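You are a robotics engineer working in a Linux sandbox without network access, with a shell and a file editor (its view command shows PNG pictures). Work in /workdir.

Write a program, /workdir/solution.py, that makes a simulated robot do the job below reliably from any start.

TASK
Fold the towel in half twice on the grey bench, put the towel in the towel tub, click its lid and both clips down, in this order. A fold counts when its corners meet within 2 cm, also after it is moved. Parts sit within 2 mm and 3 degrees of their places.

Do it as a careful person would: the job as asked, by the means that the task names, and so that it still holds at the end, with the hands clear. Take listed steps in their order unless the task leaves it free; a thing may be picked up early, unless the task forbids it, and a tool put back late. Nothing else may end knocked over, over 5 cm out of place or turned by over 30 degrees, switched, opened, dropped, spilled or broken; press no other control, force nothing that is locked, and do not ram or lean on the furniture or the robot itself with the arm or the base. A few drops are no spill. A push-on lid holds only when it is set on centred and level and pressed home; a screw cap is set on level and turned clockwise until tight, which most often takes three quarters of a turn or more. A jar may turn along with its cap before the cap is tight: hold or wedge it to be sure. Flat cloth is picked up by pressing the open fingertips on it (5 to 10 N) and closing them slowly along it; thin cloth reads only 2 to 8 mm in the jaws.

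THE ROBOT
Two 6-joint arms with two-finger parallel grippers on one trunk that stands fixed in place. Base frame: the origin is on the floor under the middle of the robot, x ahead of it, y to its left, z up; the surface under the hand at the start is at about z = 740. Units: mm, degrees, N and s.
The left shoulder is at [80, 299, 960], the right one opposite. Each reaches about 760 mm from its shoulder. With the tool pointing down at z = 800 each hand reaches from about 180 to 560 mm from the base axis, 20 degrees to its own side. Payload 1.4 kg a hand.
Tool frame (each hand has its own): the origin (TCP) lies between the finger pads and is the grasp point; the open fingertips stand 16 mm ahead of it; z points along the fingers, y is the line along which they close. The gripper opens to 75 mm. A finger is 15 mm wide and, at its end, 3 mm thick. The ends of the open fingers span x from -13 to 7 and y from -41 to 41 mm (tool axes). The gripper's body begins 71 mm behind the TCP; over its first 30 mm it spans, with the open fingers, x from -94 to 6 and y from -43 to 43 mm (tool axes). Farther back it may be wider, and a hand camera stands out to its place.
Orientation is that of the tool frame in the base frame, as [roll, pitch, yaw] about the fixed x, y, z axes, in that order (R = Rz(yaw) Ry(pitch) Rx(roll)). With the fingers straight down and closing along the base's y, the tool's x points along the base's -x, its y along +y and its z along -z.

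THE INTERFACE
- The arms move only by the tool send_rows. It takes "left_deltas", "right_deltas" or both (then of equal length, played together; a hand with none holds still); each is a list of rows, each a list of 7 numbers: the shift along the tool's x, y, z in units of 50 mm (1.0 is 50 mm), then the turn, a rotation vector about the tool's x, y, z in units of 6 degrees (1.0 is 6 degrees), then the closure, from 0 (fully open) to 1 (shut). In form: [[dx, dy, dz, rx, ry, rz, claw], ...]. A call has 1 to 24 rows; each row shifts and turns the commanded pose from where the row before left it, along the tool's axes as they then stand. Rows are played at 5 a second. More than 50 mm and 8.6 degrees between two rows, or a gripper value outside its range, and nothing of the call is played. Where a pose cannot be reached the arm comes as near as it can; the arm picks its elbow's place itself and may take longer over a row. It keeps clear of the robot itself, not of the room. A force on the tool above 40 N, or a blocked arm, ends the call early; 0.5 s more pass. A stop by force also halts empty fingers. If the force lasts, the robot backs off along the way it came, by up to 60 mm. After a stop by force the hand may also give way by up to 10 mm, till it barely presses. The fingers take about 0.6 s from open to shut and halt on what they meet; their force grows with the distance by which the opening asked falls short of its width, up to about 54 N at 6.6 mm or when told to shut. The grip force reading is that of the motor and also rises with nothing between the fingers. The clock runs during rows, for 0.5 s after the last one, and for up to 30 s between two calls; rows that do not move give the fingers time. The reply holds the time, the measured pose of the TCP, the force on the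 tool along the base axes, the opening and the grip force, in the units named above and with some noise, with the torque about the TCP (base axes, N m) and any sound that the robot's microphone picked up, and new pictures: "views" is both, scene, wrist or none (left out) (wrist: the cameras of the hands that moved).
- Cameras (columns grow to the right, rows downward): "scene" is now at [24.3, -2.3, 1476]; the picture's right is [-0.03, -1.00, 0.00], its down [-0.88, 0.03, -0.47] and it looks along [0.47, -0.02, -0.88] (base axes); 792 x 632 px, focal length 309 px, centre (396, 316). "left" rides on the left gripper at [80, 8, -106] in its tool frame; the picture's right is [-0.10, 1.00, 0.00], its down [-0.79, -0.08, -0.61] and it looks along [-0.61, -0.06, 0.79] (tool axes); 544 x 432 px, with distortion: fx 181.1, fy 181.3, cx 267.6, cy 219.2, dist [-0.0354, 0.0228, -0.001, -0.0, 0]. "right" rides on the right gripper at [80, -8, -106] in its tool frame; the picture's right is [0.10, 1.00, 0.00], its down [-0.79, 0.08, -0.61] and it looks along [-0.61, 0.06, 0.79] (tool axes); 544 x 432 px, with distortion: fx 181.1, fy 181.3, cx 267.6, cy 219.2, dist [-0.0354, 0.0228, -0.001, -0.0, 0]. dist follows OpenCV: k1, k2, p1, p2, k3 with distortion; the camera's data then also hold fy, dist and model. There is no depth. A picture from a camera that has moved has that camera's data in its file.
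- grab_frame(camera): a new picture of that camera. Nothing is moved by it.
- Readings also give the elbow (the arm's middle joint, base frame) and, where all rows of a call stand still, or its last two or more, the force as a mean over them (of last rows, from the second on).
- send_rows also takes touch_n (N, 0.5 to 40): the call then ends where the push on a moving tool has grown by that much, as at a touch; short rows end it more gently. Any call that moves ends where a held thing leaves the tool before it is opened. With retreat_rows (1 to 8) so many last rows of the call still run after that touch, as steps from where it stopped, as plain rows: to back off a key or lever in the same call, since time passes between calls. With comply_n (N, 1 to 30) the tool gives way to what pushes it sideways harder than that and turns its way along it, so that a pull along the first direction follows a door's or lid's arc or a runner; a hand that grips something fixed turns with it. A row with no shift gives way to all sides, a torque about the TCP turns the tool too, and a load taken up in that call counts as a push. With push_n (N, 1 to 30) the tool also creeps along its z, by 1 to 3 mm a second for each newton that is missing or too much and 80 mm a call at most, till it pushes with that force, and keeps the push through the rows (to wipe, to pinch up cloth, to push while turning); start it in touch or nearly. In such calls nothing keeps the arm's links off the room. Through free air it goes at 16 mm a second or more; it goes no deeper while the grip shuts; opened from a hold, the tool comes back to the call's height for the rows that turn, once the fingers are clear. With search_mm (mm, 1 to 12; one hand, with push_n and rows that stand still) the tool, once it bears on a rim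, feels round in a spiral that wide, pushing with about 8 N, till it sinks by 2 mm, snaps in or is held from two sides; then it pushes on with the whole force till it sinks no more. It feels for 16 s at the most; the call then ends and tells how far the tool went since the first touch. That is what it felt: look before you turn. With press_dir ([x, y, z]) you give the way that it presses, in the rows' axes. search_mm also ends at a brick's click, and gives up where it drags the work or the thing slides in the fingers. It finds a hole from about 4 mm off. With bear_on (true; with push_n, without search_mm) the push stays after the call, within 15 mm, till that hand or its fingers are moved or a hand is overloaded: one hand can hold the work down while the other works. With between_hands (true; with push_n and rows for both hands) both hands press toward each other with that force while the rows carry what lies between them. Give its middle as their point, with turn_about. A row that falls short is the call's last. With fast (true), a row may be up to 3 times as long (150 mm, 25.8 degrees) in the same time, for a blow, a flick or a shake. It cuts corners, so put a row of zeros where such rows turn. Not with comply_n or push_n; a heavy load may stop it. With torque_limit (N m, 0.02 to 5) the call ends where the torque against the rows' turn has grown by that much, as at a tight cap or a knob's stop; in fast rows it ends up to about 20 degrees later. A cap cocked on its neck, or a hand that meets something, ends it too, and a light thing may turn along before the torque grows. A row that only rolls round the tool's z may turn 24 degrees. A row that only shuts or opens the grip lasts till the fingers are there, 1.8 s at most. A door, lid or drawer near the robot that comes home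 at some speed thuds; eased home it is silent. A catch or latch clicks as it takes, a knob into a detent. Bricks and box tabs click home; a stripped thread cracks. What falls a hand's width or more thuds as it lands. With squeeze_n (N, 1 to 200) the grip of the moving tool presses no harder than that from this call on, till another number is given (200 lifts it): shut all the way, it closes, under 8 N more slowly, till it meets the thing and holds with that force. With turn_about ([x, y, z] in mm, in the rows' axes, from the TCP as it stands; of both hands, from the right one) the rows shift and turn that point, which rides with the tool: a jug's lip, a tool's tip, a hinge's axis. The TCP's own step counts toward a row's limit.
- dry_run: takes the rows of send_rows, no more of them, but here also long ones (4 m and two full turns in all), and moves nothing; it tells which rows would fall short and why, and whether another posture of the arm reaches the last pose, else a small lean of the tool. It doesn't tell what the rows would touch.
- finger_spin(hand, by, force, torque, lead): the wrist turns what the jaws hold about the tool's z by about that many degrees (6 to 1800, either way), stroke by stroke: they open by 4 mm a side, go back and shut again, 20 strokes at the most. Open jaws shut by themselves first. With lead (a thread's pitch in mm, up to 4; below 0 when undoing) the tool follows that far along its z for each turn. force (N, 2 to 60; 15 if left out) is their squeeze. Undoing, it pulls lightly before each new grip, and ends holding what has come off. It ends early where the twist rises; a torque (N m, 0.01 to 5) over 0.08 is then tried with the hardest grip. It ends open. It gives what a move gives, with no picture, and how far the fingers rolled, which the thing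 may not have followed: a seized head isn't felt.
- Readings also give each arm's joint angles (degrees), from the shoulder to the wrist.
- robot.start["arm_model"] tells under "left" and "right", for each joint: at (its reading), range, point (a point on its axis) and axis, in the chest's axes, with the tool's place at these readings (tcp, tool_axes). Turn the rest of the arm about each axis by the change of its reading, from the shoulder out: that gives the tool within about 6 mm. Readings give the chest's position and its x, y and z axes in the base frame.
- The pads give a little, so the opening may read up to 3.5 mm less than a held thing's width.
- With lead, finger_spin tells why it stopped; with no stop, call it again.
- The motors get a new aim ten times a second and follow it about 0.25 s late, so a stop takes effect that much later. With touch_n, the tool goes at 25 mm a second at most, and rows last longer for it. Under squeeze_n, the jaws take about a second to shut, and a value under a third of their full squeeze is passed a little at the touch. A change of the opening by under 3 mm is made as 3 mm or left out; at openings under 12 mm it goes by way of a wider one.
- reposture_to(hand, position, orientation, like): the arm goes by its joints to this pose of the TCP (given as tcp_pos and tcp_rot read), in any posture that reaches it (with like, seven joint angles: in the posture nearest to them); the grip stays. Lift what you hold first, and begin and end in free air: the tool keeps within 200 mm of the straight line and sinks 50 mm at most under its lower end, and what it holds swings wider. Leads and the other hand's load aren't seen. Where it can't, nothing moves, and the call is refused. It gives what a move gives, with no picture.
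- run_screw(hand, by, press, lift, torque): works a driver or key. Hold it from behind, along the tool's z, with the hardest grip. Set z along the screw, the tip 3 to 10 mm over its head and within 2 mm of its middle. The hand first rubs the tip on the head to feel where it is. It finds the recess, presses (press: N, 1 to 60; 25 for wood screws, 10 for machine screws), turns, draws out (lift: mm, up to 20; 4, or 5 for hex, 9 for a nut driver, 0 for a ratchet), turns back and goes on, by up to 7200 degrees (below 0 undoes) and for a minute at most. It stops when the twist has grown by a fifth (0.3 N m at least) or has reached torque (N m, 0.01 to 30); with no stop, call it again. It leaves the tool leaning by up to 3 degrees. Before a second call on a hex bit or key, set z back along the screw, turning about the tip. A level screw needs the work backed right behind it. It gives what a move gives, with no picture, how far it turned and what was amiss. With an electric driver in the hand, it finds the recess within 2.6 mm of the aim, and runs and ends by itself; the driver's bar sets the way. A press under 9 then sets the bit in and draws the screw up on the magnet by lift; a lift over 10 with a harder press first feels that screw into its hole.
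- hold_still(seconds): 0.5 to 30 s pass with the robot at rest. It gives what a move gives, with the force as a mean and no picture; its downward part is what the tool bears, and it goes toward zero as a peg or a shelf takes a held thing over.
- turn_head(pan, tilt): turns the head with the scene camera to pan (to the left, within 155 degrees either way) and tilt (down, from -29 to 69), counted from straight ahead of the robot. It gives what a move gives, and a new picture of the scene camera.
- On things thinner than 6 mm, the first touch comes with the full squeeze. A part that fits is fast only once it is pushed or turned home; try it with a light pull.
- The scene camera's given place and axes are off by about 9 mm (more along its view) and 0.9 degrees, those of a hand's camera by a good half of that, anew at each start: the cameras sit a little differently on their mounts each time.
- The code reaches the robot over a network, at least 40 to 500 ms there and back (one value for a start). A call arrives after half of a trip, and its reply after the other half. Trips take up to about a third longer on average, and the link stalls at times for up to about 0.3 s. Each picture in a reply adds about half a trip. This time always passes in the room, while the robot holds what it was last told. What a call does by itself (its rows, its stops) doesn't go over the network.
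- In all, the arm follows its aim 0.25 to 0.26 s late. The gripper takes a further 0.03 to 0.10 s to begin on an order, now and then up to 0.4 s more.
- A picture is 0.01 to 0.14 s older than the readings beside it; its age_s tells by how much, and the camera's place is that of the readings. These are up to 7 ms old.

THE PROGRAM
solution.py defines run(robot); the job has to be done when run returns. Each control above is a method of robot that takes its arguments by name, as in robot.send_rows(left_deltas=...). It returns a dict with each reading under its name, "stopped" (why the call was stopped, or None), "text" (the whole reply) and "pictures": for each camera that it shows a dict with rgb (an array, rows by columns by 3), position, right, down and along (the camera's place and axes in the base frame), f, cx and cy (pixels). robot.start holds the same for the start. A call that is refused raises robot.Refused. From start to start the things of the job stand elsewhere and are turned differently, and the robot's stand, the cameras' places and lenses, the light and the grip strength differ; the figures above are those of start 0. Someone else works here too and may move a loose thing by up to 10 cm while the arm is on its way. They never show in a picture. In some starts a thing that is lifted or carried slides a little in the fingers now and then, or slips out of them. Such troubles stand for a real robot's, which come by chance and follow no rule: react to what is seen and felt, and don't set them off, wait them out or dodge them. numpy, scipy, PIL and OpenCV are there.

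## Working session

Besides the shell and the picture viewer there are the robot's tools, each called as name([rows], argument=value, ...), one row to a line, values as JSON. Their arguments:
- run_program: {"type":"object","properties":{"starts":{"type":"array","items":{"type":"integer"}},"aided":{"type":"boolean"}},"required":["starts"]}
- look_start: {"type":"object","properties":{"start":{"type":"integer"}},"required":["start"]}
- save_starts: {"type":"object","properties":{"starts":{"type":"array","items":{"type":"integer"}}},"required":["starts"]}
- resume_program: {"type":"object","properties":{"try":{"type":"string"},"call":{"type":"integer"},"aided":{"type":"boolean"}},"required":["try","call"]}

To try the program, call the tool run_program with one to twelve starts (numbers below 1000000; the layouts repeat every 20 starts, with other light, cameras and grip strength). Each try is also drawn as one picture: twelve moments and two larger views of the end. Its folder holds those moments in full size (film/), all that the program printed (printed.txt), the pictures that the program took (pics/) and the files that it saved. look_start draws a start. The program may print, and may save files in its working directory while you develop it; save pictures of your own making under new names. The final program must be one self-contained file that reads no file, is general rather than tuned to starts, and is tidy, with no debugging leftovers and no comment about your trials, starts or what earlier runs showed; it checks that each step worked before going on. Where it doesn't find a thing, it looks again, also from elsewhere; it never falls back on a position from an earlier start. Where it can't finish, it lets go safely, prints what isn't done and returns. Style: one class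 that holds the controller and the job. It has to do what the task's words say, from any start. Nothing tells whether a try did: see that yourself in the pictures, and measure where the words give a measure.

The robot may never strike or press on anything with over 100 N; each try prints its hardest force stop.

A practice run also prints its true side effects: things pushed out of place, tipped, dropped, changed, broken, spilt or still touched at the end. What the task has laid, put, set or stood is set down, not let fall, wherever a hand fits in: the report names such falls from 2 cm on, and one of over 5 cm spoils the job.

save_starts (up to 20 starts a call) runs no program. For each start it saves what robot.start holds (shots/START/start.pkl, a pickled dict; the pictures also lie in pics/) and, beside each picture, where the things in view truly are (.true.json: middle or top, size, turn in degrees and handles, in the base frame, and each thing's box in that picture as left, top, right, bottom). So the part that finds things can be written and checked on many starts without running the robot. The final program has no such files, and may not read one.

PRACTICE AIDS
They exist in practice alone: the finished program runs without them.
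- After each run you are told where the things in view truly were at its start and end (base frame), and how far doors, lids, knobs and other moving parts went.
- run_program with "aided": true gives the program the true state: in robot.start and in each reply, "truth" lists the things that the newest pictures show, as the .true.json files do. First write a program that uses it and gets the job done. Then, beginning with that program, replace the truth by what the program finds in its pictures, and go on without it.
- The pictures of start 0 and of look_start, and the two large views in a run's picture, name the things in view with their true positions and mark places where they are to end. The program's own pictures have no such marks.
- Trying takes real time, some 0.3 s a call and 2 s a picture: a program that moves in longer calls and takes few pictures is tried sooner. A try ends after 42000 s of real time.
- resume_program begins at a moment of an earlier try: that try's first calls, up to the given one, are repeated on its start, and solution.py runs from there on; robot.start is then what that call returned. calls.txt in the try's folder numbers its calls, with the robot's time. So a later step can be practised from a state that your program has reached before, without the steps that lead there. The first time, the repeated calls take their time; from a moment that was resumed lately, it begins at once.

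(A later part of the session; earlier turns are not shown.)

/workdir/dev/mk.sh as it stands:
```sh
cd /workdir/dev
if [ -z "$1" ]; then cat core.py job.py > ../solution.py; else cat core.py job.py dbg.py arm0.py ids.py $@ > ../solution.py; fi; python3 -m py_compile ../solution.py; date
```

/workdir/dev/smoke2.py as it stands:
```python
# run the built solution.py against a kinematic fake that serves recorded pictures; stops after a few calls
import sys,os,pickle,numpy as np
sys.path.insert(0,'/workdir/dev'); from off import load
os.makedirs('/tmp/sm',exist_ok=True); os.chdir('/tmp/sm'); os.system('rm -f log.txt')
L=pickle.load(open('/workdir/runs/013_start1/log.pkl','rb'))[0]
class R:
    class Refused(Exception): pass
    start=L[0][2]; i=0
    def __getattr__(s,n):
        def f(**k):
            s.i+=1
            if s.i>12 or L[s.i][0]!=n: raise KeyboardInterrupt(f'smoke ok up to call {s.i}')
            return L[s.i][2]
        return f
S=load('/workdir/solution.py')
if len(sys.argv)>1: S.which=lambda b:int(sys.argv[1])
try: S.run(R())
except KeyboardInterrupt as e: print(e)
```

```bash
cd /workdir/dev && sed -n 1,420p job.py
```

```text
    # ---- Finding things ----

    def find_lid(self, view, height=0.0):
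        outlines = self.outlines(view, "blue", height + 10)
        if not outlines or not 0.6 < area(outlines[0]) / (LID_SIZE[0] * LID_SIZE[1]) < 1.4:
            return False
        centre, _, yaw = cv2.minAreaRect(np.float32(outlines[0][:, :2]))
        cam, yellow = self.camera(view), tint(view["image"], "yellow").clip(0, 1)
        clips = np.array([(side * x, y, 0) for side in (-1, 1) for x in range(110, 155, 4) for y in (-20, 0, 20)])
        yaw = max((yaw, yaw + 90), key=lambda a: sample(
            yellow, project(cam, clips @ turned(Z * a).T + over(centre, height + 12))).sum())
        self.suppose("lid", (*centre, height, 0, 0, yaw))
        return self.refine(view, ("lid",), (4, 2, 2))

    def find_tub(self, view):
        """Find the clear tub by its thin pale rim."""
        cell, half = 2.5, 64
        grey = cv2.GaussianBlur(view["image"].min(2), (0, 0), 0.6)
        palest = np.clip((grey / cv2.dilate(grey + 1, np.ones((11, 11))) - 0.8) / 0.12, 0, 1) * (grey > 90)
        thin = np.clip(grey - cv2.GaussianBlur(grey, (0, 0), 1.6), 0, 8) * palest
        grid = np.stack(np.broadcast_arrays(*np.ogrid[150:1000:cell, -450:750:cell], BENCH + TUB_HEIGHT), -1)
        plan = sample(thin, project(self.camera(view), grid)).astype(np.float32)
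        best, place = 1.2, None
        for yaw in np.arange(-45, 135, 2.0):
            ring = (rounded_rectangle(*TUB_RIM)[0] @ turned(Z * yaw).T)[:, 1::-1] / cell + half
            shape = cv2.polylines(np.zeros((2 * half + 1,) * 2, np.uint8), [np.int32(ring * 16)], True, 255, 1, cv2.LINE_AA, 4)
            shape = shape.astype(np.float32) / float(shape.sum())
            _, score, _, (j, i) = cv2.minMaxLoc(cv2.filter2D(plan, -1, shape - cv2.GaussianBlur(shape, (0, 0), 3)))
            if score > best:
                best, place = score, np.r_[grid[i, j, :2], yaw]
        if place is None:
            return False
        self.suppose("tub", place)
        return self.refine(view, ("tub",), (3, 2, 1.5), 0.25)

    def find_towel(self, view):
        """Keep the towel's outline in this picture, also as a landmark for the hands' cameras."""
        found = patches(view, "green")
        if not found:
            return False
        outline = ndimage.gaussian_filter1d(found[0].astype(float), 3, axis=0, mode="wrap")
        chosen = np.linspace(1, len(outline) - 2, 90).astype(int)
        normals = unit(outline[chosen + 1] - outline[chosen - 1])[:, ::-1] * [-1, 1]
        pixels, good = colour_edges(view, outline[chosen], normals, 2, "green")
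        self.tracing = view, pixels[good], normals[good]
        return good.sum() > 10

    def look_for(self, *things):
        """Find these things with the head's camera, turning the head where one is not seen."""
        ahead = np.array(self.robot.start["head pan, tilt"], float)
        for k, turn in enumerate(((0, 0), (20, -8), (-20, -8), (0, 6), (0, -16))):
            if k:
                pan, tilt = np.clip(ahead + turn, (-150, 0), (150, 68)).tolist()
                self.reply = self.robot.turn_head(pan=pan, tilt=tilt)
            view = self.view("scene")
            things = [name for name in things if not getattr(self, "find_" + name)(view)]
            if not things:
                return
        raise RuntimeError("cannot find the " + " or the ".join(things))

    def find_bench_end(self, view, near):
        """Find the bench's right end, to the right of a point on its top, as the line where the picture turns dark."""
        cam, offsets = self.camera(view), np.arange(-10, 180.0)
        shade = np.log(cv2.GaussianBlur(view["image"].min(2), (0, 0), 0.7) + 10)
        best, bench = 0.05, None
        for yaw in np.arange(-10, 10.1, 0.25):
            grid = near + np.linspace(-140, 140, 29)[:, None, None] * toward(yaw) + offsets[:, None] * toward(yaw - 90)
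            drop = -ndimage.gaussian_filter1d(sample(shade, project(cam, grid)), 1.2, axis=1, order=1)
            (offset,), (strength,) = peak(np.sort(drop, 0)[:20].mean(0, keepdims=True), offsets, 3)
            if strength > best:
                beyond = max(0, (cam["p"] - near) @ toward(yaw - 90) - offset)
                side_face = beyond * BENCH_THICKNESS / (cam["p"][2] - BENCH)
                best, bench = strength, (near + toward(yaw - 90) * (offset - side_face), yaw)
        self.bench = bench or self.bench
        return self.bench is not None

    def spot(self, x, inset, height=0.0):
        """The point so far ahead of the robot and so far in from the bench's right end."""
        end, yaw = self.bench
        return over(end + toward(yaw) * (x - end[0]) + toward(yaw + 90) * inset, height)

    def place_of(self, points):
        """The reverse of spot."""
        end, yaw = self.bench
        return (points - end) @ turned(Z * yaw) + X * end[0]

    def see_towel(self, view, height=2.0):
        """All of the towel's outline that a picture shows; the fingertips' place where it shows none."""
        return np.concatenate(self.outlines(view, "green", height) or [[over(view["p"], height)]])

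    def towel_end(self, view, near, outward):
        """The middle and the width of the towel's end that faces the heading `outward`, near a point."""
        outline = self.see_towel(view)
        end = near + toward(outward) * extent(outline, near, outward, 100)[1]
        low, high = extent(outline, end - toward(outward) * 45, outward + 90, 40)
        return over(end + toward(outward + 90) * (low + high) / 2, 1), high - low

    def survey(self):
        """Find everything, and learn how the cameras and the arms are off from seeing it three ways."""
        first_views = [self.view(hand, self.robot.start["pictures"][hand]) for hand in HANDS]
        self.park(*HANDS)
        self.look_for("lid", "tub", "towel")
        for view in first_views:
            self.refine(view, ("lid", "towel"), (40, 25, 15, 8, 4, 2), 0.1)
        self.homes = dict(lid=self.lid_pose(), tub=self.tub_pose())

    # ---- The towel ----

    def pinch(self, **points):
        """Press the open fingertips on the cloth and close them slowly."""
        self.move(15, **{hand: [dict(p=p + Z * 12), dict(p=p + Z * 5), dict(p=p), dict(force=-Z * PINCH_FORCE)]
                         for hand, p in points.items()})
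        widest = max(self.aim[hand]["opening"] for hand in points)
        openings = np.linspace(widest, 0, int(widest / 8 + 1.9))[1:]
        self.move(**{hand: [dict(p=p + Z * 0.6 * (1 - k % 2), opening=opening) for k, opening in enumerate(openings)]
                     for hand, p in points.items()})

    def smooth(self, hand, middle, width, yaw):
        """Draw a wrinkle out of one side of the towel by dragging its near or its far hem outward."""
        outward = toward(yaw) * (1 if middle[0] < 440 else -1)
        p = middle + outward * (width / 2 - 25) + toward(yaw - 90 * SIDE[hand]) * 110
        R = self.attitude(hand, [p + outward * 50 + Z * 50, p + Z * 70], yaw)
        self.travel(**{hand: dict(p=p + Z * 70, R=R, opening=FULL_OPENING)})
        self.move(12, **{hand: [dict(p=p + Z * 10), dict(p=p), dict(force=-Z * 3), dict(force=outward * 2.5 - Z * 3),
                                dict(p=p + outward * 32), dict(force=NO_FORCE), dict(p=p + outward * 32 + Z * 30)]})
        return outward * 22

    def pinch_midline(self):
        """Pinch up the towel half way along its left and its right side. False where that did not work."""
        corners = corners_of(self.see_towel(self.tracing[0]), 0)
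        middles = {"right": over(corners[:2].mean(0), 1), "left": over(corners[2:].mean(0), 1)}
        if area(corners) < 0.75 * TOWEL[0] * TOWEL[1]:
            return False

        def aimed():
            yaw = heading(middles["left"] - middles["right"]) - 90
            return yaw, {hand: middles[hand] + toward(yaw - 90 * SIDE[hand]) * PINCH_INSET[hand] for hand in HANDS}

        for look in range(4):
            yaw, points = aimed()
            self.travel(**{hand: dict(p=p + Z * 50, R=self.attitude(hand, [p, p + Z * 90], yaw - 90 * SIDE[hand]),
                                      opening=PINCH_OPENING) for hand, p in points.items()})
            views = {hand: self.view(hand) for hand in HANDS}
            if look == 0 and not all(self.refine(view, ("towel",), (25, 15, 8, 4, 2), 0.15) for view in views.values()):
                return False
            widths = {}
            for hand, view in views.items():
                middles[hand], widths[hand] = self.towel_end(view, points[hand], yaw + 90 * SIDE[hand])
            if not all(width > TOWEL[0] - 60 for width in widths.values()):
                return False
            hand = min(HANDS, key=widths.get)
            if widths[hand] < TOWEL[0] - 8 and look < 3:
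                shift = self.smooth(hand, middles[hand], widths[hand], yaw)
                middles = {hand: middle + shift for hand, middle in middles.items()}
            elif max(np.linalg.norm(aimed()[1][hand] - points[hand]) for hand in HANDS) < 15:
                break
        if not self.find_bench_end(views["right"], over(middles["right"], 0)):
            return False
        yaw, points = aimed()
        self.pinch(**points)
        for hand in HANDS:
            middle, width = self.towel_end(self.view(hand), points[hand], yaw + 90 * SIDE[hand])
            off_centre = (self.pose(hand)[0] - middle) @ toward(yaw)
            if not (self.opening(hand) > EMPTY and abs(off_centre) < 6 and width > TOWEL[0] - PINCH_OPENING):
                return False
        return True

    def first_fold(self):
        """Lift the towel by its midline, so that its halves hang together, and lay it down as a strip."""
        for _ in range(5):
            if self.pinch_midline():
                break
            self.move(**{hand: [dict(opening=opening) for opening in (15, 30, 45, 60, 60)] for hand in HANDS})
            self.release(*HANDS, opening=60)
            self.park(*HANDS)
            self.look_for("towel")
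        else:
            raise RuntimeError("cannot pinch up the middle of the towel")
        tips = {hand: self.place_of(self.pose(hand)[0]) for hand in HANDS}
        insets = {"right": PINCH_INSET["right"] + STRIP_INSET}
        insets["left"] = insets["right"] + np.linalg.norm(tips["left"] - tips["right"])
        start = max(295, self.homes["lid"][0][0] - LID_SIZE[1] / 2)

        def at(hand, x, height, inset=None):
            p = self.spot(x, insets[hand] if inset is None else inset, height)
            return self.waypoint(hand, p, self.bench[1] - 90 * SIDE[hand])

        self.move(20, hold=1, **{hand: [dict(force=NO_FORCE), at(hand, x, 90, inset), at(hand, x - 25, 150, inset),
                                        at(hand, start, 155)] for hand, (x, inset, _) in tips.items()})
        self.move(14, **{hand: [at(hand, start + x, height) for x, height in ((15, 133), (65, 108), (163, 10), (173, 8))]
                         for hand in HANDS})
        self.move(15, hold=1, **{hand: [dict(opening=30), {}, at(hand, start + 203, 14), at(hand, start + 203, 60)]
                                 for hand in HANDS})
        for hand in HANDS:
            near = self.spot(start + 110, insets[hand])
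            self.strip[hand], width = self.towel_end(self.view(hand), near, self.bench[1] + 90 * SIDE[hand])
            if not abs(width - TOWEL[0] / 2) < 25:
                raise RuntimeError("the halves of the towel do not lie on each other")

    def second_fold(self):
        """Take both layers at the strip's left end and lay them on its right end."""
        self.travel(left=dict(p=np.array([300, 330, 920.0]), R=facing(0, 15), opening=FULL_OPENING))
        for attempt in range(4):
            if self.fold_strip(HEM_DEPTH + 5 * attempt):
                break
        else:
            raise RuntimeError("cannot take up both layers of the towel")
        self.see_packet()
        self.slide_packet()

    def fold_strip(self, depth):
        yaw = heading(self.strip["left"] - self.strip["right"]) - 90
        ahead, left, opening = toward(yaw), toward(yaw + 90), depth + 9
        p = self.strip["left"] - left * (depth - opening / 2)
        self.travel(right=dict(p=p + Z * 50, R=self.attitude("right", [p, p + Z * 50], yaw), opening=opening))
        outline = self.see_towel(self.view("right"))
        p = p + left * (extent(outline, p, yaw + 90, 60)[1] - depth + opening / 2)
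        p = p + ahead * (extent(outline, p - left * 10, yaw, 30)[0] + TOWEL[0] / 4)
        if np.isnan(p).any():
            return False
        self.pinch(right=p)
        p = over(self.pose("right")[0], 0)
        flap = np.clip((corners_of(self.see_towel(self.view("right")), yaw)[3] - p) @ left, 20, depth)

        def arc(goal, *angles):
            radius = np.linalg.norm(goal - p) / 2
            return [self.waypoint("right", (p + goal) / 2 + (p - goal) / 2 * toward(angle)[0]
                                  + Z * (11 + 0.8 * radius * toward(angle)[1]), yaw, 0, FOLD_ROLL * angle / 180)
                    for angle in angles]

        goal = p - left * (TOWEL[1] - 2 * flap - 20)
        if self.opening("right") > 3.5:
            self.move(18, hold=1, right=[dict(force=NO_FORCE)] + arc(goal, 15, 40, 65, 90, 115))
            if self.opening("right") < 3:
                self.move(18, right=arc(goal, 90, 65, 40, 15, 0))
        if self.opening("right") < 3 or self.aim["right"]["force"].any():
            self.move(12, right=[dict(force=NO_FORCE), dict(p=p + Z * 10, opening=36), {}, dict(p=p + left * 20 + Z * 25)])
            return False
        goal = over(corners_of(self.see_towel(self.view("right"), 0), yaw)[0] + ahead * TOWEL[0] / 4 + left * (flap + 5), 0)
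        self.move(12, right=arc(goal, 140, 160, 180))
        past = goal - left * (flap + 28)
        self.move(12, right=[dict(p=goal + Z * (11 + SWEEP[0]), opening=36), {}, {},
                             self.waypoint("right", past + Z * SWEEP[1], yaw, 0, SWEEP[2]), dict(p=past + Z * 70)])
        self.packet = self.place_of(goal + left * (TOWEL[1] / 4 - flap))[:2, None] + np.outer(TOWEL, (-0.25, 0.25))
        return True

    def see_packet(self):
        """Measure from where to where the folded towel reaches, ahead and in from the bench's end."""
        x, inset = self.packet.mean(1)
        self.travel(right={**self.waypoint("right", self.spot(x + 20, inset, 110), self.bench[1]), "opening": FULL_OPENING})
        outline = self.place_of(self.see_towel(self.view("right"), 6))[:, :2]
        self.packet = np.c_[outline.min(0), outline.max(0)]
        if not (np.abs(np.ptp(self.packet, axis=1) - np.array(TOWEL) / 2) < 28).all():
            raise RuntimeError("the corners of the towel do not meet")

    def slide_packet(self):
        """Slide the folded towel under the fingertips until its hems stand out over the bench's end."""
        for _ in range(3):
            x, hems = self.packet[0].mean(), self.packet[1, 0]
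            if abs(hems + OVERHANG) < 4:
                return
            start, end = self.spot(x - 5, hems + 70, 6), self.spot(x - 5, 70 - OVERHANG, 6)
            R = self.attitude("right", [start, end], self.bench[1])
            self.move(20, right=[dict(p=start + Z * 50, R=R), dict(p=start + Z * 15)])
            self.move(8, right=[dict(p=start), dict(force=-Z * SLIDE_FORCE), dict(force=(unit(end - start) / 2 - Z) * SLIDE_FORCE),
                                dict(p=end), {}, dict(force=NO_FORCE), dict(p=end + Z * 24)])
            self.see_packet()

    def take_packet(self):
        """Grip all four layers by their faces where they overhang the bench, and let the towel hang."""
        x, yaw = self.packet[0, 0] + PACKET_GRIP, self.bench[1]
        inset, height = -4.0, 2.0
        for _ in range(4):
            p = self.spot(x, inset, height)
            outside = self.spot(x, inset - 32, height)
            R = self.attitude("right", [p, outside], yaw, 15, 55)
            self.move(35, 8, right=[dict(p=outside + Z * 60, R=R, opening=FULL_OPENING), dict(p=outside)])
            self.move(10, right=[dict(p=p - Z * 2), {}] + [dict(p=p - Z * opening / 30, opening=opening) for opening in (60, 48, 36, 24)])
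            self.move(hold=4, squeeze=PACKET_SQUEEZE, right=dict(opening=0))
            if 3 < self.opening("right") < 15:
                break
            inset, height = (inset - 7, height) if self.opening("right") > 15 else (inset + 3, height - 3)
            self.move(10, right=[dict(opening=FULL_OPENING), {}, dict(p=outside)])
        else:
            raise RuntimeError("cannot grip all layers of the folded towel")
        self.drape = self.packet[1, 1] - self.place_of(self.pose("right")[0])[1]
        self.drape_tilt = np.degrees(np.arcsin(R[:, 2] @ toward(yaw)))
        if not self.move(18, right=[self.waypoint("right", self.spot(x, inset, height), yaw, self.drape_tilt, roll)
                                    for inset, height, roll in ((0, 25, 50), (22, 80, 25), (90, 155, 0), (120, self.drape + 30, 0),
                                                                (90, self.drape + 85, 0))]):
            raise RuntimeError("the towel slipped from the fingers")

    def lay_packet(self):
        """Set the hanging towel's fold down at one end of the tub and draw the rest down toward the other."""
        rim, R = self.tub_pose()
        lengthwise = wrapped(heading(R[:, 0]) - 45, 180) + 45
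        side = 1 if lengthwise > 45 else -1
        yaw = lengthwise - 90 * side

        def at(along, height, roll=0):
            p = over(rim + toward(lengthwise) * along + toward(yaw) * (PACKET_GRIP - 70), height)
            choices = [facing(yaw, self.drape_tilt, side * angle) for angle in np.arange(roll, 50, 5)]
            return dict(p=p, R=next((R for R in choices if self.reaches("right", p, R)), choices[-1]))

        drape, end = self.drape, 105 - self.drape
        self.move(22, 6, hold=2, right=at(55, drape + 85))
        if not self.move(14, right=[at(65, drape + 42), at(102, drape + 22), at(100, drape + 10), at(42, drape - 28),
                                    at(end + 6, 24, LAY_ROLL), at(end, 13, LAY_ROLL)]):
            raise RuntimeError("the towel slipped from the fingers")
        self.move(12, right=[dict(opening=16), dict(opening=30), {}, at(end - 8, 30, LAY_ROLL), at(end - 14, 60, LAY_ROLL),
                             at(end - 14, 100, LAY_ROLL)])

    # ---- The tub ----

    def take_tub(self):
        """Grip the tub's left wall."""

        def at_wall(height, inward=0):
            rim, R = self.tub_pose()
            yaw = wrapped(heading(R[:, 0]), 90)
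            half = np.abs(toward(yaw + 90) @ R[:, :2]) @ TUB_RIM[:2] / 2
            p = rim + toward(yaw + 90) * half - toward(yaw) * 30 - Z * 24
            return dict(p=p + Z * height - toward(yaw + 90) * inward, R=self.attitude("left", [p, p + Z * 100], yaw, 15))

        for _ in range(4):
            self.travel(left=dict(at_wall(100, 60), opening=45))
            if self.refine(self.view("left"), ("tub",), (14, 8, 4, 2), 0.25):
                self.move(20, hold=1, left=[at_wall(50), at_wall(10), at_wall(0), {}, dict(opening=0)])
                if EMPTY < self.opening("left") < 10:
                    return
            self.release("left")
            self.park("left")
            self.look_for("tub", "lid")
        raise RuntimeError("cannot grip the tub")

    def fetch_tub(self):
        """Slide the held tub round the lid to where both hands reach it."""
        (rim, R), (lid, lid_R), (tip, hand_R) = self.tub_pose(), self.lid_pose(), self.pose("left")
        turn = turned(Z * wrapped(self.bench[1] - heading(R[:, 0]), 90))
        half = np.abs(turned(Z * -self.bench[1]) @ turn @ R)[:2, :2] @ (CLIP_PIVOT[0], TUB_RIM[1] / 2 + 2)
        ends = [(a * x, b * y, 0) for a in (-1, 1) for b in (-1, 1) for x, y in (CLIP_END, np.array(LID_SIZE[:2]) / 2)]
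        taken = self.place_of(ends @ lid_R.T + lid)
        x, inset, _ = self.place_of(rim)
        lane = max(x - 8, min(x + 8, taken[:, 0].max() + half[0] + 8))
        goal = (max(380, self.homes["lid"][0][0] + 10),
                max(half[1] + 10, min(taken[:, 1].min() - half[1] - 20, self.place_of(Y * -30)[1])))
        self.move(18, 4, hold=1, left=[dict(p=self.spot(*place, TUB_HEIGHT) + turn @ (tip - rim), R=turn @ hand_R)
                                       for place in ((lane, inset - 50), (lane, goal[1]), goal)])
        new_tip, new_R = self.pose("left")
        turn = turned(Z * turn_of(new_R @ hand_R.T)[2])
        self.suppose("tub", (*(new_tip + turn @ (rim - tip))[:2], heading(turn @ R[:, 0])), (8, 8, 4))
        self.release("left", opening=30, lift=100)
        seen = self.refine(self.view("left"), ("tub",), (18, 10, 4, 2), 0.3)
        self.park("left")
        if not (seen and self.refine(self.view("scene"), ("tub",), (3, 2, 1.5))):
            self.look_for("tub")

    def pack(self):
        self.park("left")
        self.look_for("tub", "lid")
        self.take_tub()
        self.take_packet()
        self.fetch_tub()
        self.lay_packet()
        self.park("right")
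        view = self.view("scene")
        self.suppose("tub", self.state[self.slots["tub"]], (6, 6, 3))
        if not self.refine(view, ("tub",), (4, 2, 1.5), 0.35):
            self.look_for("tub")
        rim, R = self.tub_pose()
        if not (np.abs((self.see_towel(view, 12) - rim) @ R)[:, :2] < np.array(TUB_RIM[:2]) / 2 + 8).all():
            raise RuntimeError("the towel does not lie inside the tub")

    # ---- The lid ----

    def lid_turn(self, R):
        """The turn, mostly none or a quarter to the left, that brings the lid in line with these axes."""
        return wrapped(heading(R[:, 0]) - heading(self.lid_pose()[1][:, 0]) - 45, 180) + 45

    def take_handle(self, yaw, goal, goal_R):
        """Grip the lid's handle with the hand's heading nearest to yaw, tilted so that it can bring it to the goal."""
        there = self.attitude("left", [over(goal, SEAT + HANDLE_GRIP + 30)], yaw + self.lid_turn(goal_R), 20)
        tilt = np.degrees(np.arccos(-there[2, 2]))
        for height in (110, 0):
            lid, lid_R = self.lid_pose()
            quarters = round((yaw - heading(lid_R[:, 0])) / 90)
            p, R = lid + lid_R[:, 2] * HANDLE_GRIP, lid_R @ facing(90 * quarters, tilt)
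            if height:
                self.travel(left=dict(p=p + Z * height, R=R, opening=FULL_OPENING if quarters % 2 else 45))
                if not self.refine(self.view("left"), ("lid",), (14, 8, 4, 2)):
                    return False
        self.move(20, left=[dict(p=p + Z * 35, R=R), dict(p=p + Z * 10), dict(p=p), {}, {}, dict(opening=0)])
        tip, R = self.pose("left")
        self.grip = R.T @ (lid - tip), R.T @ lid_R
        if self.opening("left") > 10 and self.see_held_lid("left"):
            return np.linalg.norm(self.grip[0]) < HANDLE_GRIP + 8
        return False

    def see_held_lid(self, *cameras):
        """Measure how the lid sits in the hand."""
        tip, hand_R = self.pose("left")
        p, R = tip + hand_R @ self.grip[0], hand_R @ self.grip[1]
        yaw = heading(R[:, 0])
        self.suppose("lid", (*(p - Z * BENCH), *turn_of(R @ turned(-Z * yaw))[:2], yaw), (4, 4, 3, 2, 2, 2))
        shares = [self.refine(self.view(name), ("lid",), (4, 2, 2) if name == "scene" else (24, 14, 8, 4, 2), 0.15)
                  for name in cameras]
        p, R = self.lid_pose()
        self.grip, self.held = (hand_R.T @ (p - tip), hand_R.T @ R), (p, R, self.aim["left"])
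        return any(shares)

    def carry_lid(self, p, R):
        """The waypoint that brings the held lid from where it was last seen to this pose."""
        lid, lid_R, aim = self.held
        return dict(p=p + R @ lid_R.T @ (aim["p"] - lid), R=R @ lid_R.T @ aim["R"])

    def set_lid(self):
        """Carry the held lid over the tub, centre it by sight, and press it on. True where it snapped home."""
        rim, R = self.tub_pose()
        seat, (lid, lid_R) = over(rim, SEAT), self.lid_pose()
```

```bash
cd /workdir/dev && sed -n 421,900p job.py
```

```text
        R = turned(Z * (heading(lid_R[:, 0]) + self.lid_turn(R)))
        if not self.move(20, 6, hold=2, left=[self.carry_lid(over(lid, SEAT + 35), turned(Z * heading(lid_R[:, 0]))),
                                              self.carry_lid(seat + Z * 35, R), self.carry_lid(seat + Z * 25, R)]):
            return False
        for height in (17, 15):
            if not (self.see_held_lid("left", "scene") and self.move(8, hold=1, left=self.carry_lid(seat + Z * height, R))):
                return False
        self.heard = ""
        self.move(4, left=[self.carry_lid(seat, R), dict(force=-Z * 2)])
        for radius in (6, 12):
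            if "snap" not in self.heard:
                self.move(left=[self.carry_lid(seat + toward(angle) * radius, R) for angle in range(0, 400, 40)]
                          + [self.carry_lid(seat, R)])
        for force in (12, 25):
            self.move(left=dict(force=-Z * force))
            if "snap" in self.heard:
                break
        self.move(left=dict(force=-Z))
        return self.see_held_lid("left", "scene") and "snap" in self.heard

    def put_lid_on(self):
        for _ in range(6):
            rest = self.lid_pose()
            if self.take_handle(-90, *self.tub_pose()):
                if self.set_lid():
                    return
                if self.opening("left") > 10:
                    lid, R = self.lid_pose()
                    self.move(20, 6, left=[self.carry_lid(over(lid, SEAT + 35), R),
                                           self.carry_lid(over(rest[0], SEAT + 35), rest[1]), self.carry_lid(*rest)])
            self.release("left")
            self.park("left")
            self.look_for("lid", "tub")
        raise RuntimeError("the lid does not snap onto the tub")

    def slide_tub(self, yaw, *places):
        """Slide the closed tub by its handle through these places, turning it to yaw on the way to the first."""
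        R = turned(Z * yaw)
        self.move(14, 5, hold=1, left=[self.carry_lid(over(place, SEAT), R) for place in places])
        self.see_held_lid("left")
        self.release("left", lift=110)
        return self.see_closed_lid()

    def see_closed_lid(self):
        x, y, *_, yaw = self.state[self.slots["lid"]]
        self.suppose("lid", (x, y, SEAT, 0, 0, yaw), (8, 8, 0.1, 0.05, 0.05, 4))
        return self.refine(self.view("left"), ("lid",), (20, 10, 4, 2))

    def close_clip(self, side, force):
        """Sweep a clip down with one fingertip, bear on the lid with the other, and squeeze. True where it clicked."""
        lid, R = self.lid_pose()
        yaw, opening, roll = wrapped(heading(R[:, 0]) + 90, 180), 58.0, -30.0 * side
        outward = toward(yaw + 90 * side)
        pivot = lid + outward * CLIP_PIVOT[0] + Z * CLIP_PIVOT[1] - facing(yaw, 0, roll)[:, 1] * side * opening / 2
        points = [pivot + outward * out + Z * up for out, up in ((22, 55), (22, 15), (22, -4), (18, -15), (11, -23))]
        R = self.attitude("left", points, yaw, 10, roll)
        self.heard = ""
        self.move(30, 8, left=[dict(p=points[0] + Z * 20, R=R, opening=opening), dict(p=points[0])])
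        self.move(6, left=[dict(p=p) for p in points[1:]] + [dict(force=-Z * force)])
        for squeeze in (8, 14, 20, 26):
            if "click" not in self.heard:
                self.move(left=[dict(opening=opening - squeeze, p=points[-1] + Z * 0.5 * (k % 2)) for k in range(3)])
        self.move(30, 8, hold=1, left=[dict(opening=opening + 10), {}, dict(force=NO_FORCE), dict(p=points[0]),
                                       self.waypoint("left", lid + Z * 130, yaw, 20)])
        self.see_closed_lid()
        return "click" in self.heard

    def close_clips(self):
        """Bring the tub to where the left hand reaches both clips, with a clip to either side, and close them."""
        (lid, R), (x, y, _) = self.lid_pose(), self.homes["lid"][0]
        yaw = heading(R[:, 0])
        self.slide_tub(yaw + wrapped(self.bench[1] + 135 - yaw, 180) - 45, (max(410, x + 40), min(y - 50, 200)))
        for side in (-1, 1):
            if not any(self.close_clip(side, force) for force in (16, 20, 24)):
                raise RuntimeError("a clip does not click down")

    def return_tub(self):
        """Slide the closed tub back to where it stood, a finger's width short of the wall."""
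        (home, R), lid = self.homes["tub"], self.lid_pose()[0]
        home, turn = home - toward(self.bench[1]) * 10, self.lid_turn(R)
        if self.take_handle(-turn, home, R):
            self.slide_tub(heading(self.lid_pose()[1][:, 0]) + turn, (home[0] - 70, lid[1]), (home[0] - 20, home[1]), home)
        else:
            self.release("left")

    # ---- The job ----

    def give_up(self):
        """Set down whatever is held, let go, and take the hands away."""
        for hand in HANDS:
            try:
                if self.aim[hand]["opening"] == 0 and self.opening(hand) > EMPTY:
                    tip = self.pose(hand)[0]
                    self.move(15, **{hand: dict(p=over(tip, min(tip[2] - BENCH, 30)), force=NO_FORCE)})
                self.release(hand)
                self.park(hand)
            except (RuntimeError, self.robot.Refused) as trouble:
                print(f"The {hand} hand could not be taken away: {trouble}")

    def run(self):
        steps = [("find the things", self.survey), ("fold the towel once", self.first_fold),
                 ("fold it again", self.second_fold), ("put it in the tub", self.pack),
                 ("click the lid on", self.put_lid_on), ("click both clips down", self.close_clips),
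                 ("slide the tub back", self.return_tub)]
        for k, (_, step) in enumerate(steps):
            try:
                step()
            except (RuntimeError, self.robot.Refused) as trouble:
                print(f"Stopped: {trouble}. Not done: {', '.join(name for name, _ in steps[k:])}.")
                self.give_up()
                return
        self.park(*HANDS)
        print("The towel lies folded in the tub, and the lid and both clips are down.")


def run(robot):
    TowelPacker(robot).run()
```

```bash
cd /workdir/dev && ls ../runs | tail -15 && sh mk.sh v4.py && python3 smoke2.py 2>&1 | tail -5; cat dbg.py
```

```text
015_start6
015_start8
015_start9
016_start0
016_start1
016_start10
016_start13
016_start14
016_start15
016_start16
016_start19
016_start3
016_start6
016_start7
016_start9
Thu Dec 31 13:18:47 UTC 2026
smoke ok up to call 12


import pickle,time,builtins,traceback,sys
np.set_printoptions(precision=1,suppress=True,linewidth=200)
def log(*a):
    with open('log.txt','a') as f: builtins.print(*a,file=f)
def print(*a): log('PRINT',*a); builtins.print(*a)
def short(v):
    if isinstance(v,dict): return v.get('name') or '{'+' '.join(k+':'+short(x) for k,x in v.items())+'}'
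    if isinstance(v,(tuple,list)): return '('+' '.join(map(short,v))+')'
    if isinstance(v,np.ndarray): return short(v.tolist()) if v.size<13 else 'arr'
    if isinstance(v,(float,np.floating)): return '%.2f'%v if abs(v)<1 else '%.1f'%v if abs(v)<30 else '%.0f'%v
    return str(v)
class Rec:
    def __init__(s,r): s.r=r; s.start=dict(r.start); s.start.setdefault('arm_model',ARM0); s.Refused=r.Refused; s.log=[('start',{},s.start)]; s.truth={}; s.note(s.start)
    def note(s,r):
        for x in r.get('truth') or []: s.truth[x['name']]=x
    def __getattr__(s,n):
        def f(**k):
            r=getattr(s.r,n)(**k); s.log.append((n,k,r)); s.note(r)
            e=[l[:150].replace('; the commanded pose is now the measured one','').replace(', approached as far as the arm can','') for l in r['text'].split('\n') if not l.startswith(('left_','right_','chest','t:','head','stops so')) and 'joints allow' not in l]
            if any(e) and n!='grab_frame': log('   >>',len(s.log)-1,e)
            return r
        return f
class Exp(TowelPacker):
    EXTRA={}
    def __init__(s,robot):
        super().__init__(Rec(robot)); s.t0=time.time(); s.snaps={}; s.last={}
    def tell(s):
        T=s.robot.truth; o={}
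        if 'towel' in T:
            c=np.array(T['towel']['own_corners']); d=lambda i,j:int(np.linalg.norm(c[i]-c[j]))
            o['tw']='d %d %d %d %d x%d c0%s c3%s top %d'%(d(0,1),d(3,2),d(0,3),d(1,2),max(d(0,2),d(1,3)),short(c[0]),short(c[3]),T['towel']['top_z'])
        if 'towel tub' in T: t=T['towel tub']; o['tub']='tub'+short(t['centre']+[t['yaw'],t['tilt']])
        if all(k in T for k in('towel tub','blue tub lid','left tub clip','right tub clip')):
            l,a,c=[T[k] for k in('blue tub lid','left tub clip','right tub clip')]; m=(np.array(a['pivot'])+c['pivot'])/2; r=m-[*t['centre'][:2],799]
            o['lid']=('lid-tub'+short([*r,wrapped(l['yaw']-t['yaw'],180),l['tilt']]) if np.linalg.norm(r)<60 else 'lid'+short([*m,l['yaw'],l['tilt']]))+' clips %.0f %.0f'%(a['now'],c['now'])
        out=[v for k,v in o.items() if s.last.get(k)!=v]; s.last=o; return ' '.join(out)
    def move(s,*a,**k):
        r=super().move(*a,**k); f=sys._getframe(1); hs=[h for h in HANDS if h in k]
        while f.f_code.co_name in('travel','g'): f=f.f_back
        name=f.f_code.co_name
        for c in s.EXTRA.get(name,()): s.robot.grab_frame(camera=c)
        s.snaps[len(s.robot.log)-1]=pickle.dumps({k:v for k,v in s.__dict__.items() if k not in('robot','reply','snaps','tracing','t0','last')})
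        log('#%d t%.0f r%.0f %s'%(len(s.robot.log)-1,s.reply['t'],time.time()-s.t0,name),'' if r else 'LOST',*['%s%s e%.0f o%.1f'%(h[0],short(s.pose(h)[0]-Z*740),np.linalg.norm(s.pose(h)[0]-s.aim[h]['p']),s.opening(h)) for h in hs],'|',s.tell())
        return r
def wrap(n,show):
    def g(s,*a,**k):
        r=getattr(TowelPacker,n)(s,*a,**k); log('   ',n,show(s,a,r)); return r
    setattr(Exp,n,g)
wrap('refine',lambda s,a,r:short((a[0],a[1],r))+''.join(short(s.state[s.slots[t]]) for t in a[1] if t!='towel'))
wrap('towel_end',lambda s,a,r:short((a[0],r)))
wrap('find_bench_end',lambda s,a,r:short(s.bench))
wrap('see_packet',lambda s,a,r:short(s.packet)+short(np.ptp(s.packet,axis=1)))
wrap('take_packet',lambda s,a,r:short((s.drape,s.drape_tilt)))
def run(robot):
    b=Exp(robot)
    try:
        variant(b); b.run()
        if b.robot.truth: b.robot.grab_frame(camera='scene'); b.last={}; log('END',b.tell())
    except Exception as e: log(traceback.format_exc()); print('CRASH',repr(e)[:200])
    finally: b.save()
Exp.save=lambda s:pickle.dump((s.robot.log,s.snaps),open('log.pkl','wb'))
```

run_program(starts=[9,14,3,16], aided=true)

```text
start 9: the program ran to its end; ended at 210 s after 198 calls; force stops 0; side effects: none; picture: runs/017_start9/film.png
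truly, at the start (base frame, mm): towel middle [477.0, -39.0, 742.0], its own corners [[327.0, -210.0, 743.0], [607.0, -221.0, 741.0], [634.0, 129.0, 741.0], [339.0, 143.0, 741.0]], 94% lying open; grey bench top [519.0, 400.0, 740.0], turned -90.0 degrees; towel tub top [657.0, 331.0, 744.0], turned -100.0 degrees; towel tub middle [657.0, 331.0, 769.0], turned -100.0 degrees; blue tub lid middle [384.0, 353.0, 758.0], turned -88.0 degrees; right tub clip middle [388.0, 221.0, 754.0], turned to 99.9 degrees (shut 0.0, open 100.0); left tub clip middle [380.0, 486.0, 754.0], turned to 99.9 degrees (shut 0.0, open 100.0); crumpled t-shirt middle [422.0, 595.0, 770.0], its own corners (two of the hem, then the upper outer ends) [[345.0, 615.0, 742.0], [411.0, 566.0, 744.0], [410.0, 509.0, 741.0], [367.0, 684.0, 741.0]], the middle of its top edge [521.0, 570.0, 749.0], 18% lying open
truly, at the end (base frame, mm): towel middle [412.0, -16.0, 741.0], its own corners [[205.0, -113.0, 727.0], [471.0, -236.0, 741.0], [615.0, 89.0, 741.0], [362.0, 206.0, 741.0]], 98% lying open; towel tub middle [657.0, 331.0, 769.0], turned -100.0 degrees; blue tub lid middle [384.0, 353.0, 758.0], turned -88.0 degrees; right tub clip middle [388.0, 221.0, 754.0], turned to 99.9 degrees (shut 0.0, open 100.0); left tub clip middle [380.0, 486.0, 754.0], turned to 99.9 degrees (shut 0.0, open 100.0)
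truly, parts that move: right tub clip turns from 0 (shut) to 100 (open) degrees: 99.9 at the start, 99.9 to 99.9 on the way, 99.9 at the end; left tub clip turns from 0 (shut) to 100 (open) degrees: 99.9 at the start, 99.9 to 99.9 on the way, 99.9 at the end

start 14: the program ran to its end; ended at 313 s after 221 calls; force stops 0; side effects: none; picture: runs/017_start14/film.png
truly, at the start (base frame, mm): towel middle [414.0, -149.0, 742.0], its own corners [[266.0, -321.0, 743.0], [546.0, -330.0, 741.0], [569.0, 21.0, 741.0], [274.0, 32.0, 741.0]], 94% lying open; grey bench top [519.0, 300.0, 740.0], turned -90.0 degrees; towel tub top [643.0, 203.0, 744.0], turned -171.0 degrees; towel tub middle [643.0, 203.0, 769.0], turned -171.0 degrees; blue tub lid middle [380.0, 209.0, 758.0], turned -91.0 degrees; right tub clip middle [378.0, 76.0, 754.0], turned to 99.9 degrees (shut 0.0, open 100.0); left tub clip middle [383.0, 341.0, 754.0], turned to 99.9 degrees (shut 0.0, open 100.0); crumpled t-shirt middle [422.0, 495.0, 770.0], its own corners (two of the hem, then the upper outer ends) [[345.0, 515.0, 742.0], [411.0, 466.0, 744.0], [410.0, 409.0, 741.0], [367.0, 584.0, 741.0]], the middle of its top edge [521.0, 470.0, 749.0], 18% lying open
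truly, at the end (base frame, mm): towel middle [412.0, -103.0, 741.0], its own corners [[262.0, -276.0, 744.0], [554.0, -283.0, 741.0], [557.0, 73.0, 741.0], [277.0, 81.0, 741.0]], 98% lying open; towel tub middle [643.0, 203.0, 769.0], turned -171.0 degrees; blue tub lid middle [380.0, 209.0, 758.0], turned -91.0 degrees; right tub clip middle [378.0, 76.0, 754.0], turned to 99.9 degrees (shut 0.0, open 100.0)
truly, parts that move: right tub clip turns from 0 (shut) to 100 (open) degrees: 99.9 at the start, 99.9 to 99.9 on the way, 99.9 at the end; left tub clip turns from 0 (shut) to 100 (open) degrees: 99.9 at the start, 99.9 to 99.9 on the way, 99.9 at the end

start 3: the program ran to its end; ended at 107 s after 62 calls; force stops 1, the hardest at 40 N; side effects: hand towel is still touched; picture: runs/017_start3/film.png
truly, at the start (base frame, mm): towel middle [463.0, -212.0, 742.0], its own corners [[319.0, -388.0, 743.0], [600.0, -389.0, 741.0], [613.0, -38.0, 741.0], [318.0, -35.0, 741.0]], 95% lying open; grey bench top [519.0, 250.0, 740.0], turned -90.0 degrees; towel tub top [652.0, 154.0, 744.0], turned 69.0 degrees; towel tub middle [652.0, 154.0, 769.0], turned 69.0 degrees; blue tub lid middle [389.0, 155.0, 758.0], turned -90.0 degrees; right tub clip middle [389.0, 22.0, 754.0], turned to 99.9 degrees (shut 0.0, open 100.0); left tub clip middle [389.0, 288.0, 754.0], turned to 99.9 degrees (shut 0.0, open 100.0); crumpled t-shirt middle [422.0, 445.0, 770.0], its own corners (two of the hem, then the upper outer ends) [[345.0, 465.0, 742.0], [411.0, 416.0, 744.0], [410.0, 359.0, 741.0], [367.0, 534.0, 741.0]], the middle of its top edge [521.0, 420.0, 749.0], 18% lying open
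truly, at the end (base frame, mm): towel middle [420.0, -234.0, 741.0], its own corners [[288.0, -420.0, 739.0], [578.0, -401.0, 741.0], [554.0, -46.0, 741.0], [264.0, -64.0, 741.0]], 99% lying open; grey bench top [519.0, 250.0, 740.0], turned -90.0 degrees; towel tub top [652.0, 154.0, 744.0], turned 69.0 degrees; towel tub middle [652.0, 154.0, 769.0], turned 69.0 degrees; blue tub lid middle [389.0, 155.0, 758.0], turned -90.0 degrees; right tub clip middle [389.0, 22.0, 754.0], turned to 99.9 degrees (shut 0.0, open 100.0); left tub clip middle [389.0, 288.0, 754.0], turned to 99.9 degrees (shut 0.0, open 100.0); mailer leaflet middle [668.0, -110.0, 503.0], turned -90.0 degrees; picking board middle [439.0, -205.0, 374.0], turned -90.0 degrees
truly, parts that move: right tub clip turns from 0 (shut) to 100 (open) degrees: 99.9 at the start, 99.9 to 99.9 on the way, 99.9 at the end; left tub clip turns from 0 (shut) to 100 (open) degrees: 99.9 at the start, 99.9 to 99.9 on the way, 99.9 at the end
CRASH RuntimeError('the arm was stopped: stopped in row 10 (left hand): the force on the tool passed its limit at 40 N (the readings are from after the stop); the commanded pose is now the measured one')

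start 16: the program ran to its end; ended at 236 s after 204 calls; force stops 0; side effects: none; picture: runs/017_start16/film.png
truly, at the start (base frame, mm): towel middle [395.0, -116.0, 742.0], its own corners [[253.0, -294.0, 743.0], [534.0, -292.0, 741.0], [543.0, 59.0, 741.0], [248.0, 59.0, 741.0]], 93% lying open; grey bench top [469.0, 350.0, 740.0], turned -90.0 degrees; towel tub top [600.0, 267.0, 744.0], turned -85.0 degrees; towel tub middle [600.0, 267.0, 769.0], turned -85.0 degrees; blue tub lid middle [336.0, 231.0, 758.0], turned 84.0 degrees; left tub clip middle [322.0, 99.0, 754.0], turned to 99.8 degrees (shut 0.0, open 100.0); right tub clip middle [350.0, 363.0, 754.0], turned to 99.8 degrees (shut 0.0, open 100.0); crumpled t-shirt middle [372.0, 545.0, 770.0], its own corners (two of the hem, then the upper outer ends) [[295.0, 565.0, 742.0], [361.0, 516.0, 744.0], [360.0, 459.0, 741.0], [317.0, 634.0, 741.0]], the middle of its top edge [471.0, 520.0, 749.0], 18% lying open
truly, at the end (base frame, mm): towel middle [398.0, -107.0, 741.0], its own corners [[272.0, -297.0, 744.0], [562.0, -267.0, 741.0], [523.0, 85.0, 741.0], [236.0, 57.0, 741.0]], 99% lying open; towel tub middle [600.0, 267.0, 769.0], turned -85.0 degrees; blue tub lid middle [336.0, 231.0, 758.0], turned 84.0 degrees; left tub clip middle [322.0, 99.0, 754.0], turned to 99.8 degrees (shut 0.0, open 100.0)
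truly, parts that move: left tub clip turns from 0 (shut) to 100 (open) degrees: 99.8 at the start, 99.8 to 99.8 on the way, 99.8 at the end; right tub clip turns from 0 (shut) to 100 (open) degrees: 99.8 at the start, 99.8 to 99.8 on the way, 99.8 at the end
```

```bash
cd /workdir && for s in 9 14 3 16; do echo == $s; grep TRIAL runs/017_start$s/log.txt; done
```

```text
== 9
TRIAL 0 14 l (40, 8, 0, 0) 294>289 0.0 149/147 151/142 151/138 154/133 156/134 157/131
TRIAL 0 14 r (40, 8, 0, 0) 297>258 2.2 159/151 155/147 151/143 146/139 140/136 140/136
TRIAL 1 36 l (26, 4.4, 0, 0) 295>294 0.0 149/148 152/142 155/140 157/137
TRIAL 1 36 r (26, 4.4, 0, 0) 295>263 0.0 157/151 153/146 151/143 145/139
TRIAL 2 55 l (36, 7.2, 2.5, 0) 291>293 0.0 147/148 151/146 154/143 157/139 161/136 166/131
TRIAL 2 55 r (36, 7.2, 2.5, 0) 295>289 0.0 158/150 159/148 163/144 165/140 169/136 174/133
TRIAL 3 77 l (36, 7.2, -2.5, 0) 295>266 2.0 150/150 146/153 143/149 140/144 137/141 134/139
TRIAL 3 77 r (36, 7.2, -2.5, 0) 295>258 1.8 157/153 154/155 148/154 147/144 145/129 139/133
TRIAL 4 99 l (36, 3.6, 0, 0) 292>265 1.8 148/146 145/142 142/139 140/136 135/138 134/137
TRIAL 4 99 r (36, 3.6, 0, 0) 291>263 1.8 154/149 152/147 148/143 145/139 141/136 139/137
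TRIAL 5 131 l (26, 8.7, 0, 0) 292>293 0.0 149/146 152/140 157/135 156/134
TRIAL 5 131 r (26, 8.7, 0, 0) 294>259 2.0 160/149 149/145 140/143 139/139
TRIAL 6 153 l (36, 7.2, 0, 1) 289>263 2.0 144/148 144/146 140/142 138/139 134/135 132/137 132/136
TRIAL 6 153 r (36, 7.2, 0, 1) 289>259 2.2 134/141 138/141 147/138 148/133 148/131 150/126 149/124
TRIAL 7 188 l (20, 5, 0, 0) 292>288 0.0 148/147 151/143 152/139
TRIAL 7 188 r (20, 5, 0, 0) 288>284 0.0 133/135 133/130 130/133
== 14
TRIAL 0 14 l (40, 8, 0, 0) 296>244 2.2 153/148 149/142 145/139 142/135 137/133 135/120
TRIAL 0 14 r (40, 8, 0, 0) 295>265 2.1 153/152 150/148 146/144 143/140 139/136 138/136
TRIAL 1 46 l (26, 4.4, 0, 0) 283>264 1.6 147/144 143/142 139/138 136/135
TRIAL 1 46 r (26, 4.4, 0, 0) 296>267 0.0 154/152 152/149 147/145 140/142
TRIAL 2 75 l (36, 7.2, 2.5, 0) 287>254 2.1 149/144 148/142 148/138 145/134 140/132 131/132
TRIAL 2 75 r (36, 7.2, 2.5, 0) 293>264 2.0 151/150 150/147 151/144 144/141 142/137 140/137
TRIAL 3 107 l (36, 7.2, -2.5, 0) 285>256 2.0 150/144 147/146 141/145 137/141 131/139 129/137
TRIAL 3 107 r (36, 7.2, -2.5, 0) 293>264 2.0 153/152 149/153 145/149 143/146 138/142 137/140
TRIAL 4 139 l (36, 3.6, 0, 0) 284>259 2.0 151/142 148/139 142/135 139/132 134/132 132/134
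TRIAL 4 139 r (36, 3.6, 0, 0) 293>261 2.0 154/148 152/145 148/141 145/138 140/136 138/136
TRIAL 5 176 l (26, 8.7, 0, 0) 286>290 0.0 149/142 150/140 153/139 158/138
TRIAL 5 176 r (26, 8.7, 0, 0) 294>261 0.0 154/152 151/147 148/144 140/141
TRIAL 6 202 l (36, 7.2, 0, 1) 288>257 2.2 148/143 145/141 142/138 138/134 135/133 133/133 133/133
TRIAL 6 202 r (36, 7.2, 0, 1) 294>264 2.0 155/148 155/148 152/145 149/142 144/138 141/135 139/137
== 3
TRIAL 0 14 l (40, 8, 0, 0) 294>266 2.1 139/139 138/137 135/133 130/129 127/125 124/126
TRIAL 0 14 r (40, 8, 0, 0) 296>248 1.9 154/154 150/152 147/150 142/146 139/143 128/137
TRIAL 1 41 l (26, 4.4, 0, 0) 290>295 0.0 124/148 126/146 130/140 132/140
TRIAL 1 41 r (26, 4.4, 0, 0) 289>258 0.0 147/153 139/142 135/138 137/140
== 16
TRIAL 0 14 l (40, 8, 0, 0) 296>261 2.0 152/150 148/147 143/142 140/139 136/135 134/134
TRIAL 0 14 r (40, 8, 0, 0) 295>263 2.0 154/150 152/148 147/144 144/140 139/136 139/137
TRIAL 1 41 l (26, 4.4, 0, 0) 291>263 2.0 150/149 145/144 140/140 137/137
TRIAL 1 41 r (26, 4.4, 0, 0) 296>295 0.0 154/150 154/151 153/151 154/149
TRIAL 2 62 l (36, 7.2, 2.5, 0) 293>267 1.8 151/151 152/147 148/141 144/139 141/137 139/136
TRIAL 2 62 r (36, 7.2, 2.5, 0) 294>239 2.0 154/146 157/146 153/143 146/140 143/137 142/114
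TRIAL 3 89 l (36, 7.2, -2.5, 0) 292>265 2.0 151/149 147/150 144/148 139/142 136/139 135/138
TRIAL 3 89 r (36, 7.2, -2.5, 0) 292>265 1.8 151/150 146/153 143/147 140/144 137/141 134/139
TRIAL 4 116 l (36, 3.6, 0, 0) 293>263 1.8 146/152 143/150 140/146 137/143 134/137 136/136
TRIAL 4 116 r (36, 3.6, 0, 0) 292>264 1.8 152/149 150/146 147/143 143/140 142/138 139/136
TRIAL 5 148 l (26, 8.7, 0, 0) 290>268 2.0 149/149 145/144 141/138 138/137
TRIAL 5 148 r (26, 8.7, 0, 0) 296>266 1.8 153/152 150/147 141/143 139/140
TRIAL 6 164 l (36, 7.2, 0, 1) 291>261 2.0 150/147 148/144 144/140 140/137 135/133 135/135 135/135
TRIAL 6 164 r (36, 7.2, 0, 1) 291>260 2.0 151/149 151/150 150/147 147/143 142/140 137/135 137/135
TRIAL 7 194 l (20, 5, 0, 0) 293>291 0.0 147/152 145/152 147/151
TRIAL 7 194 r (20, 5, 0, 0) 293>289 0.0 151/150 149/149 150/149
```

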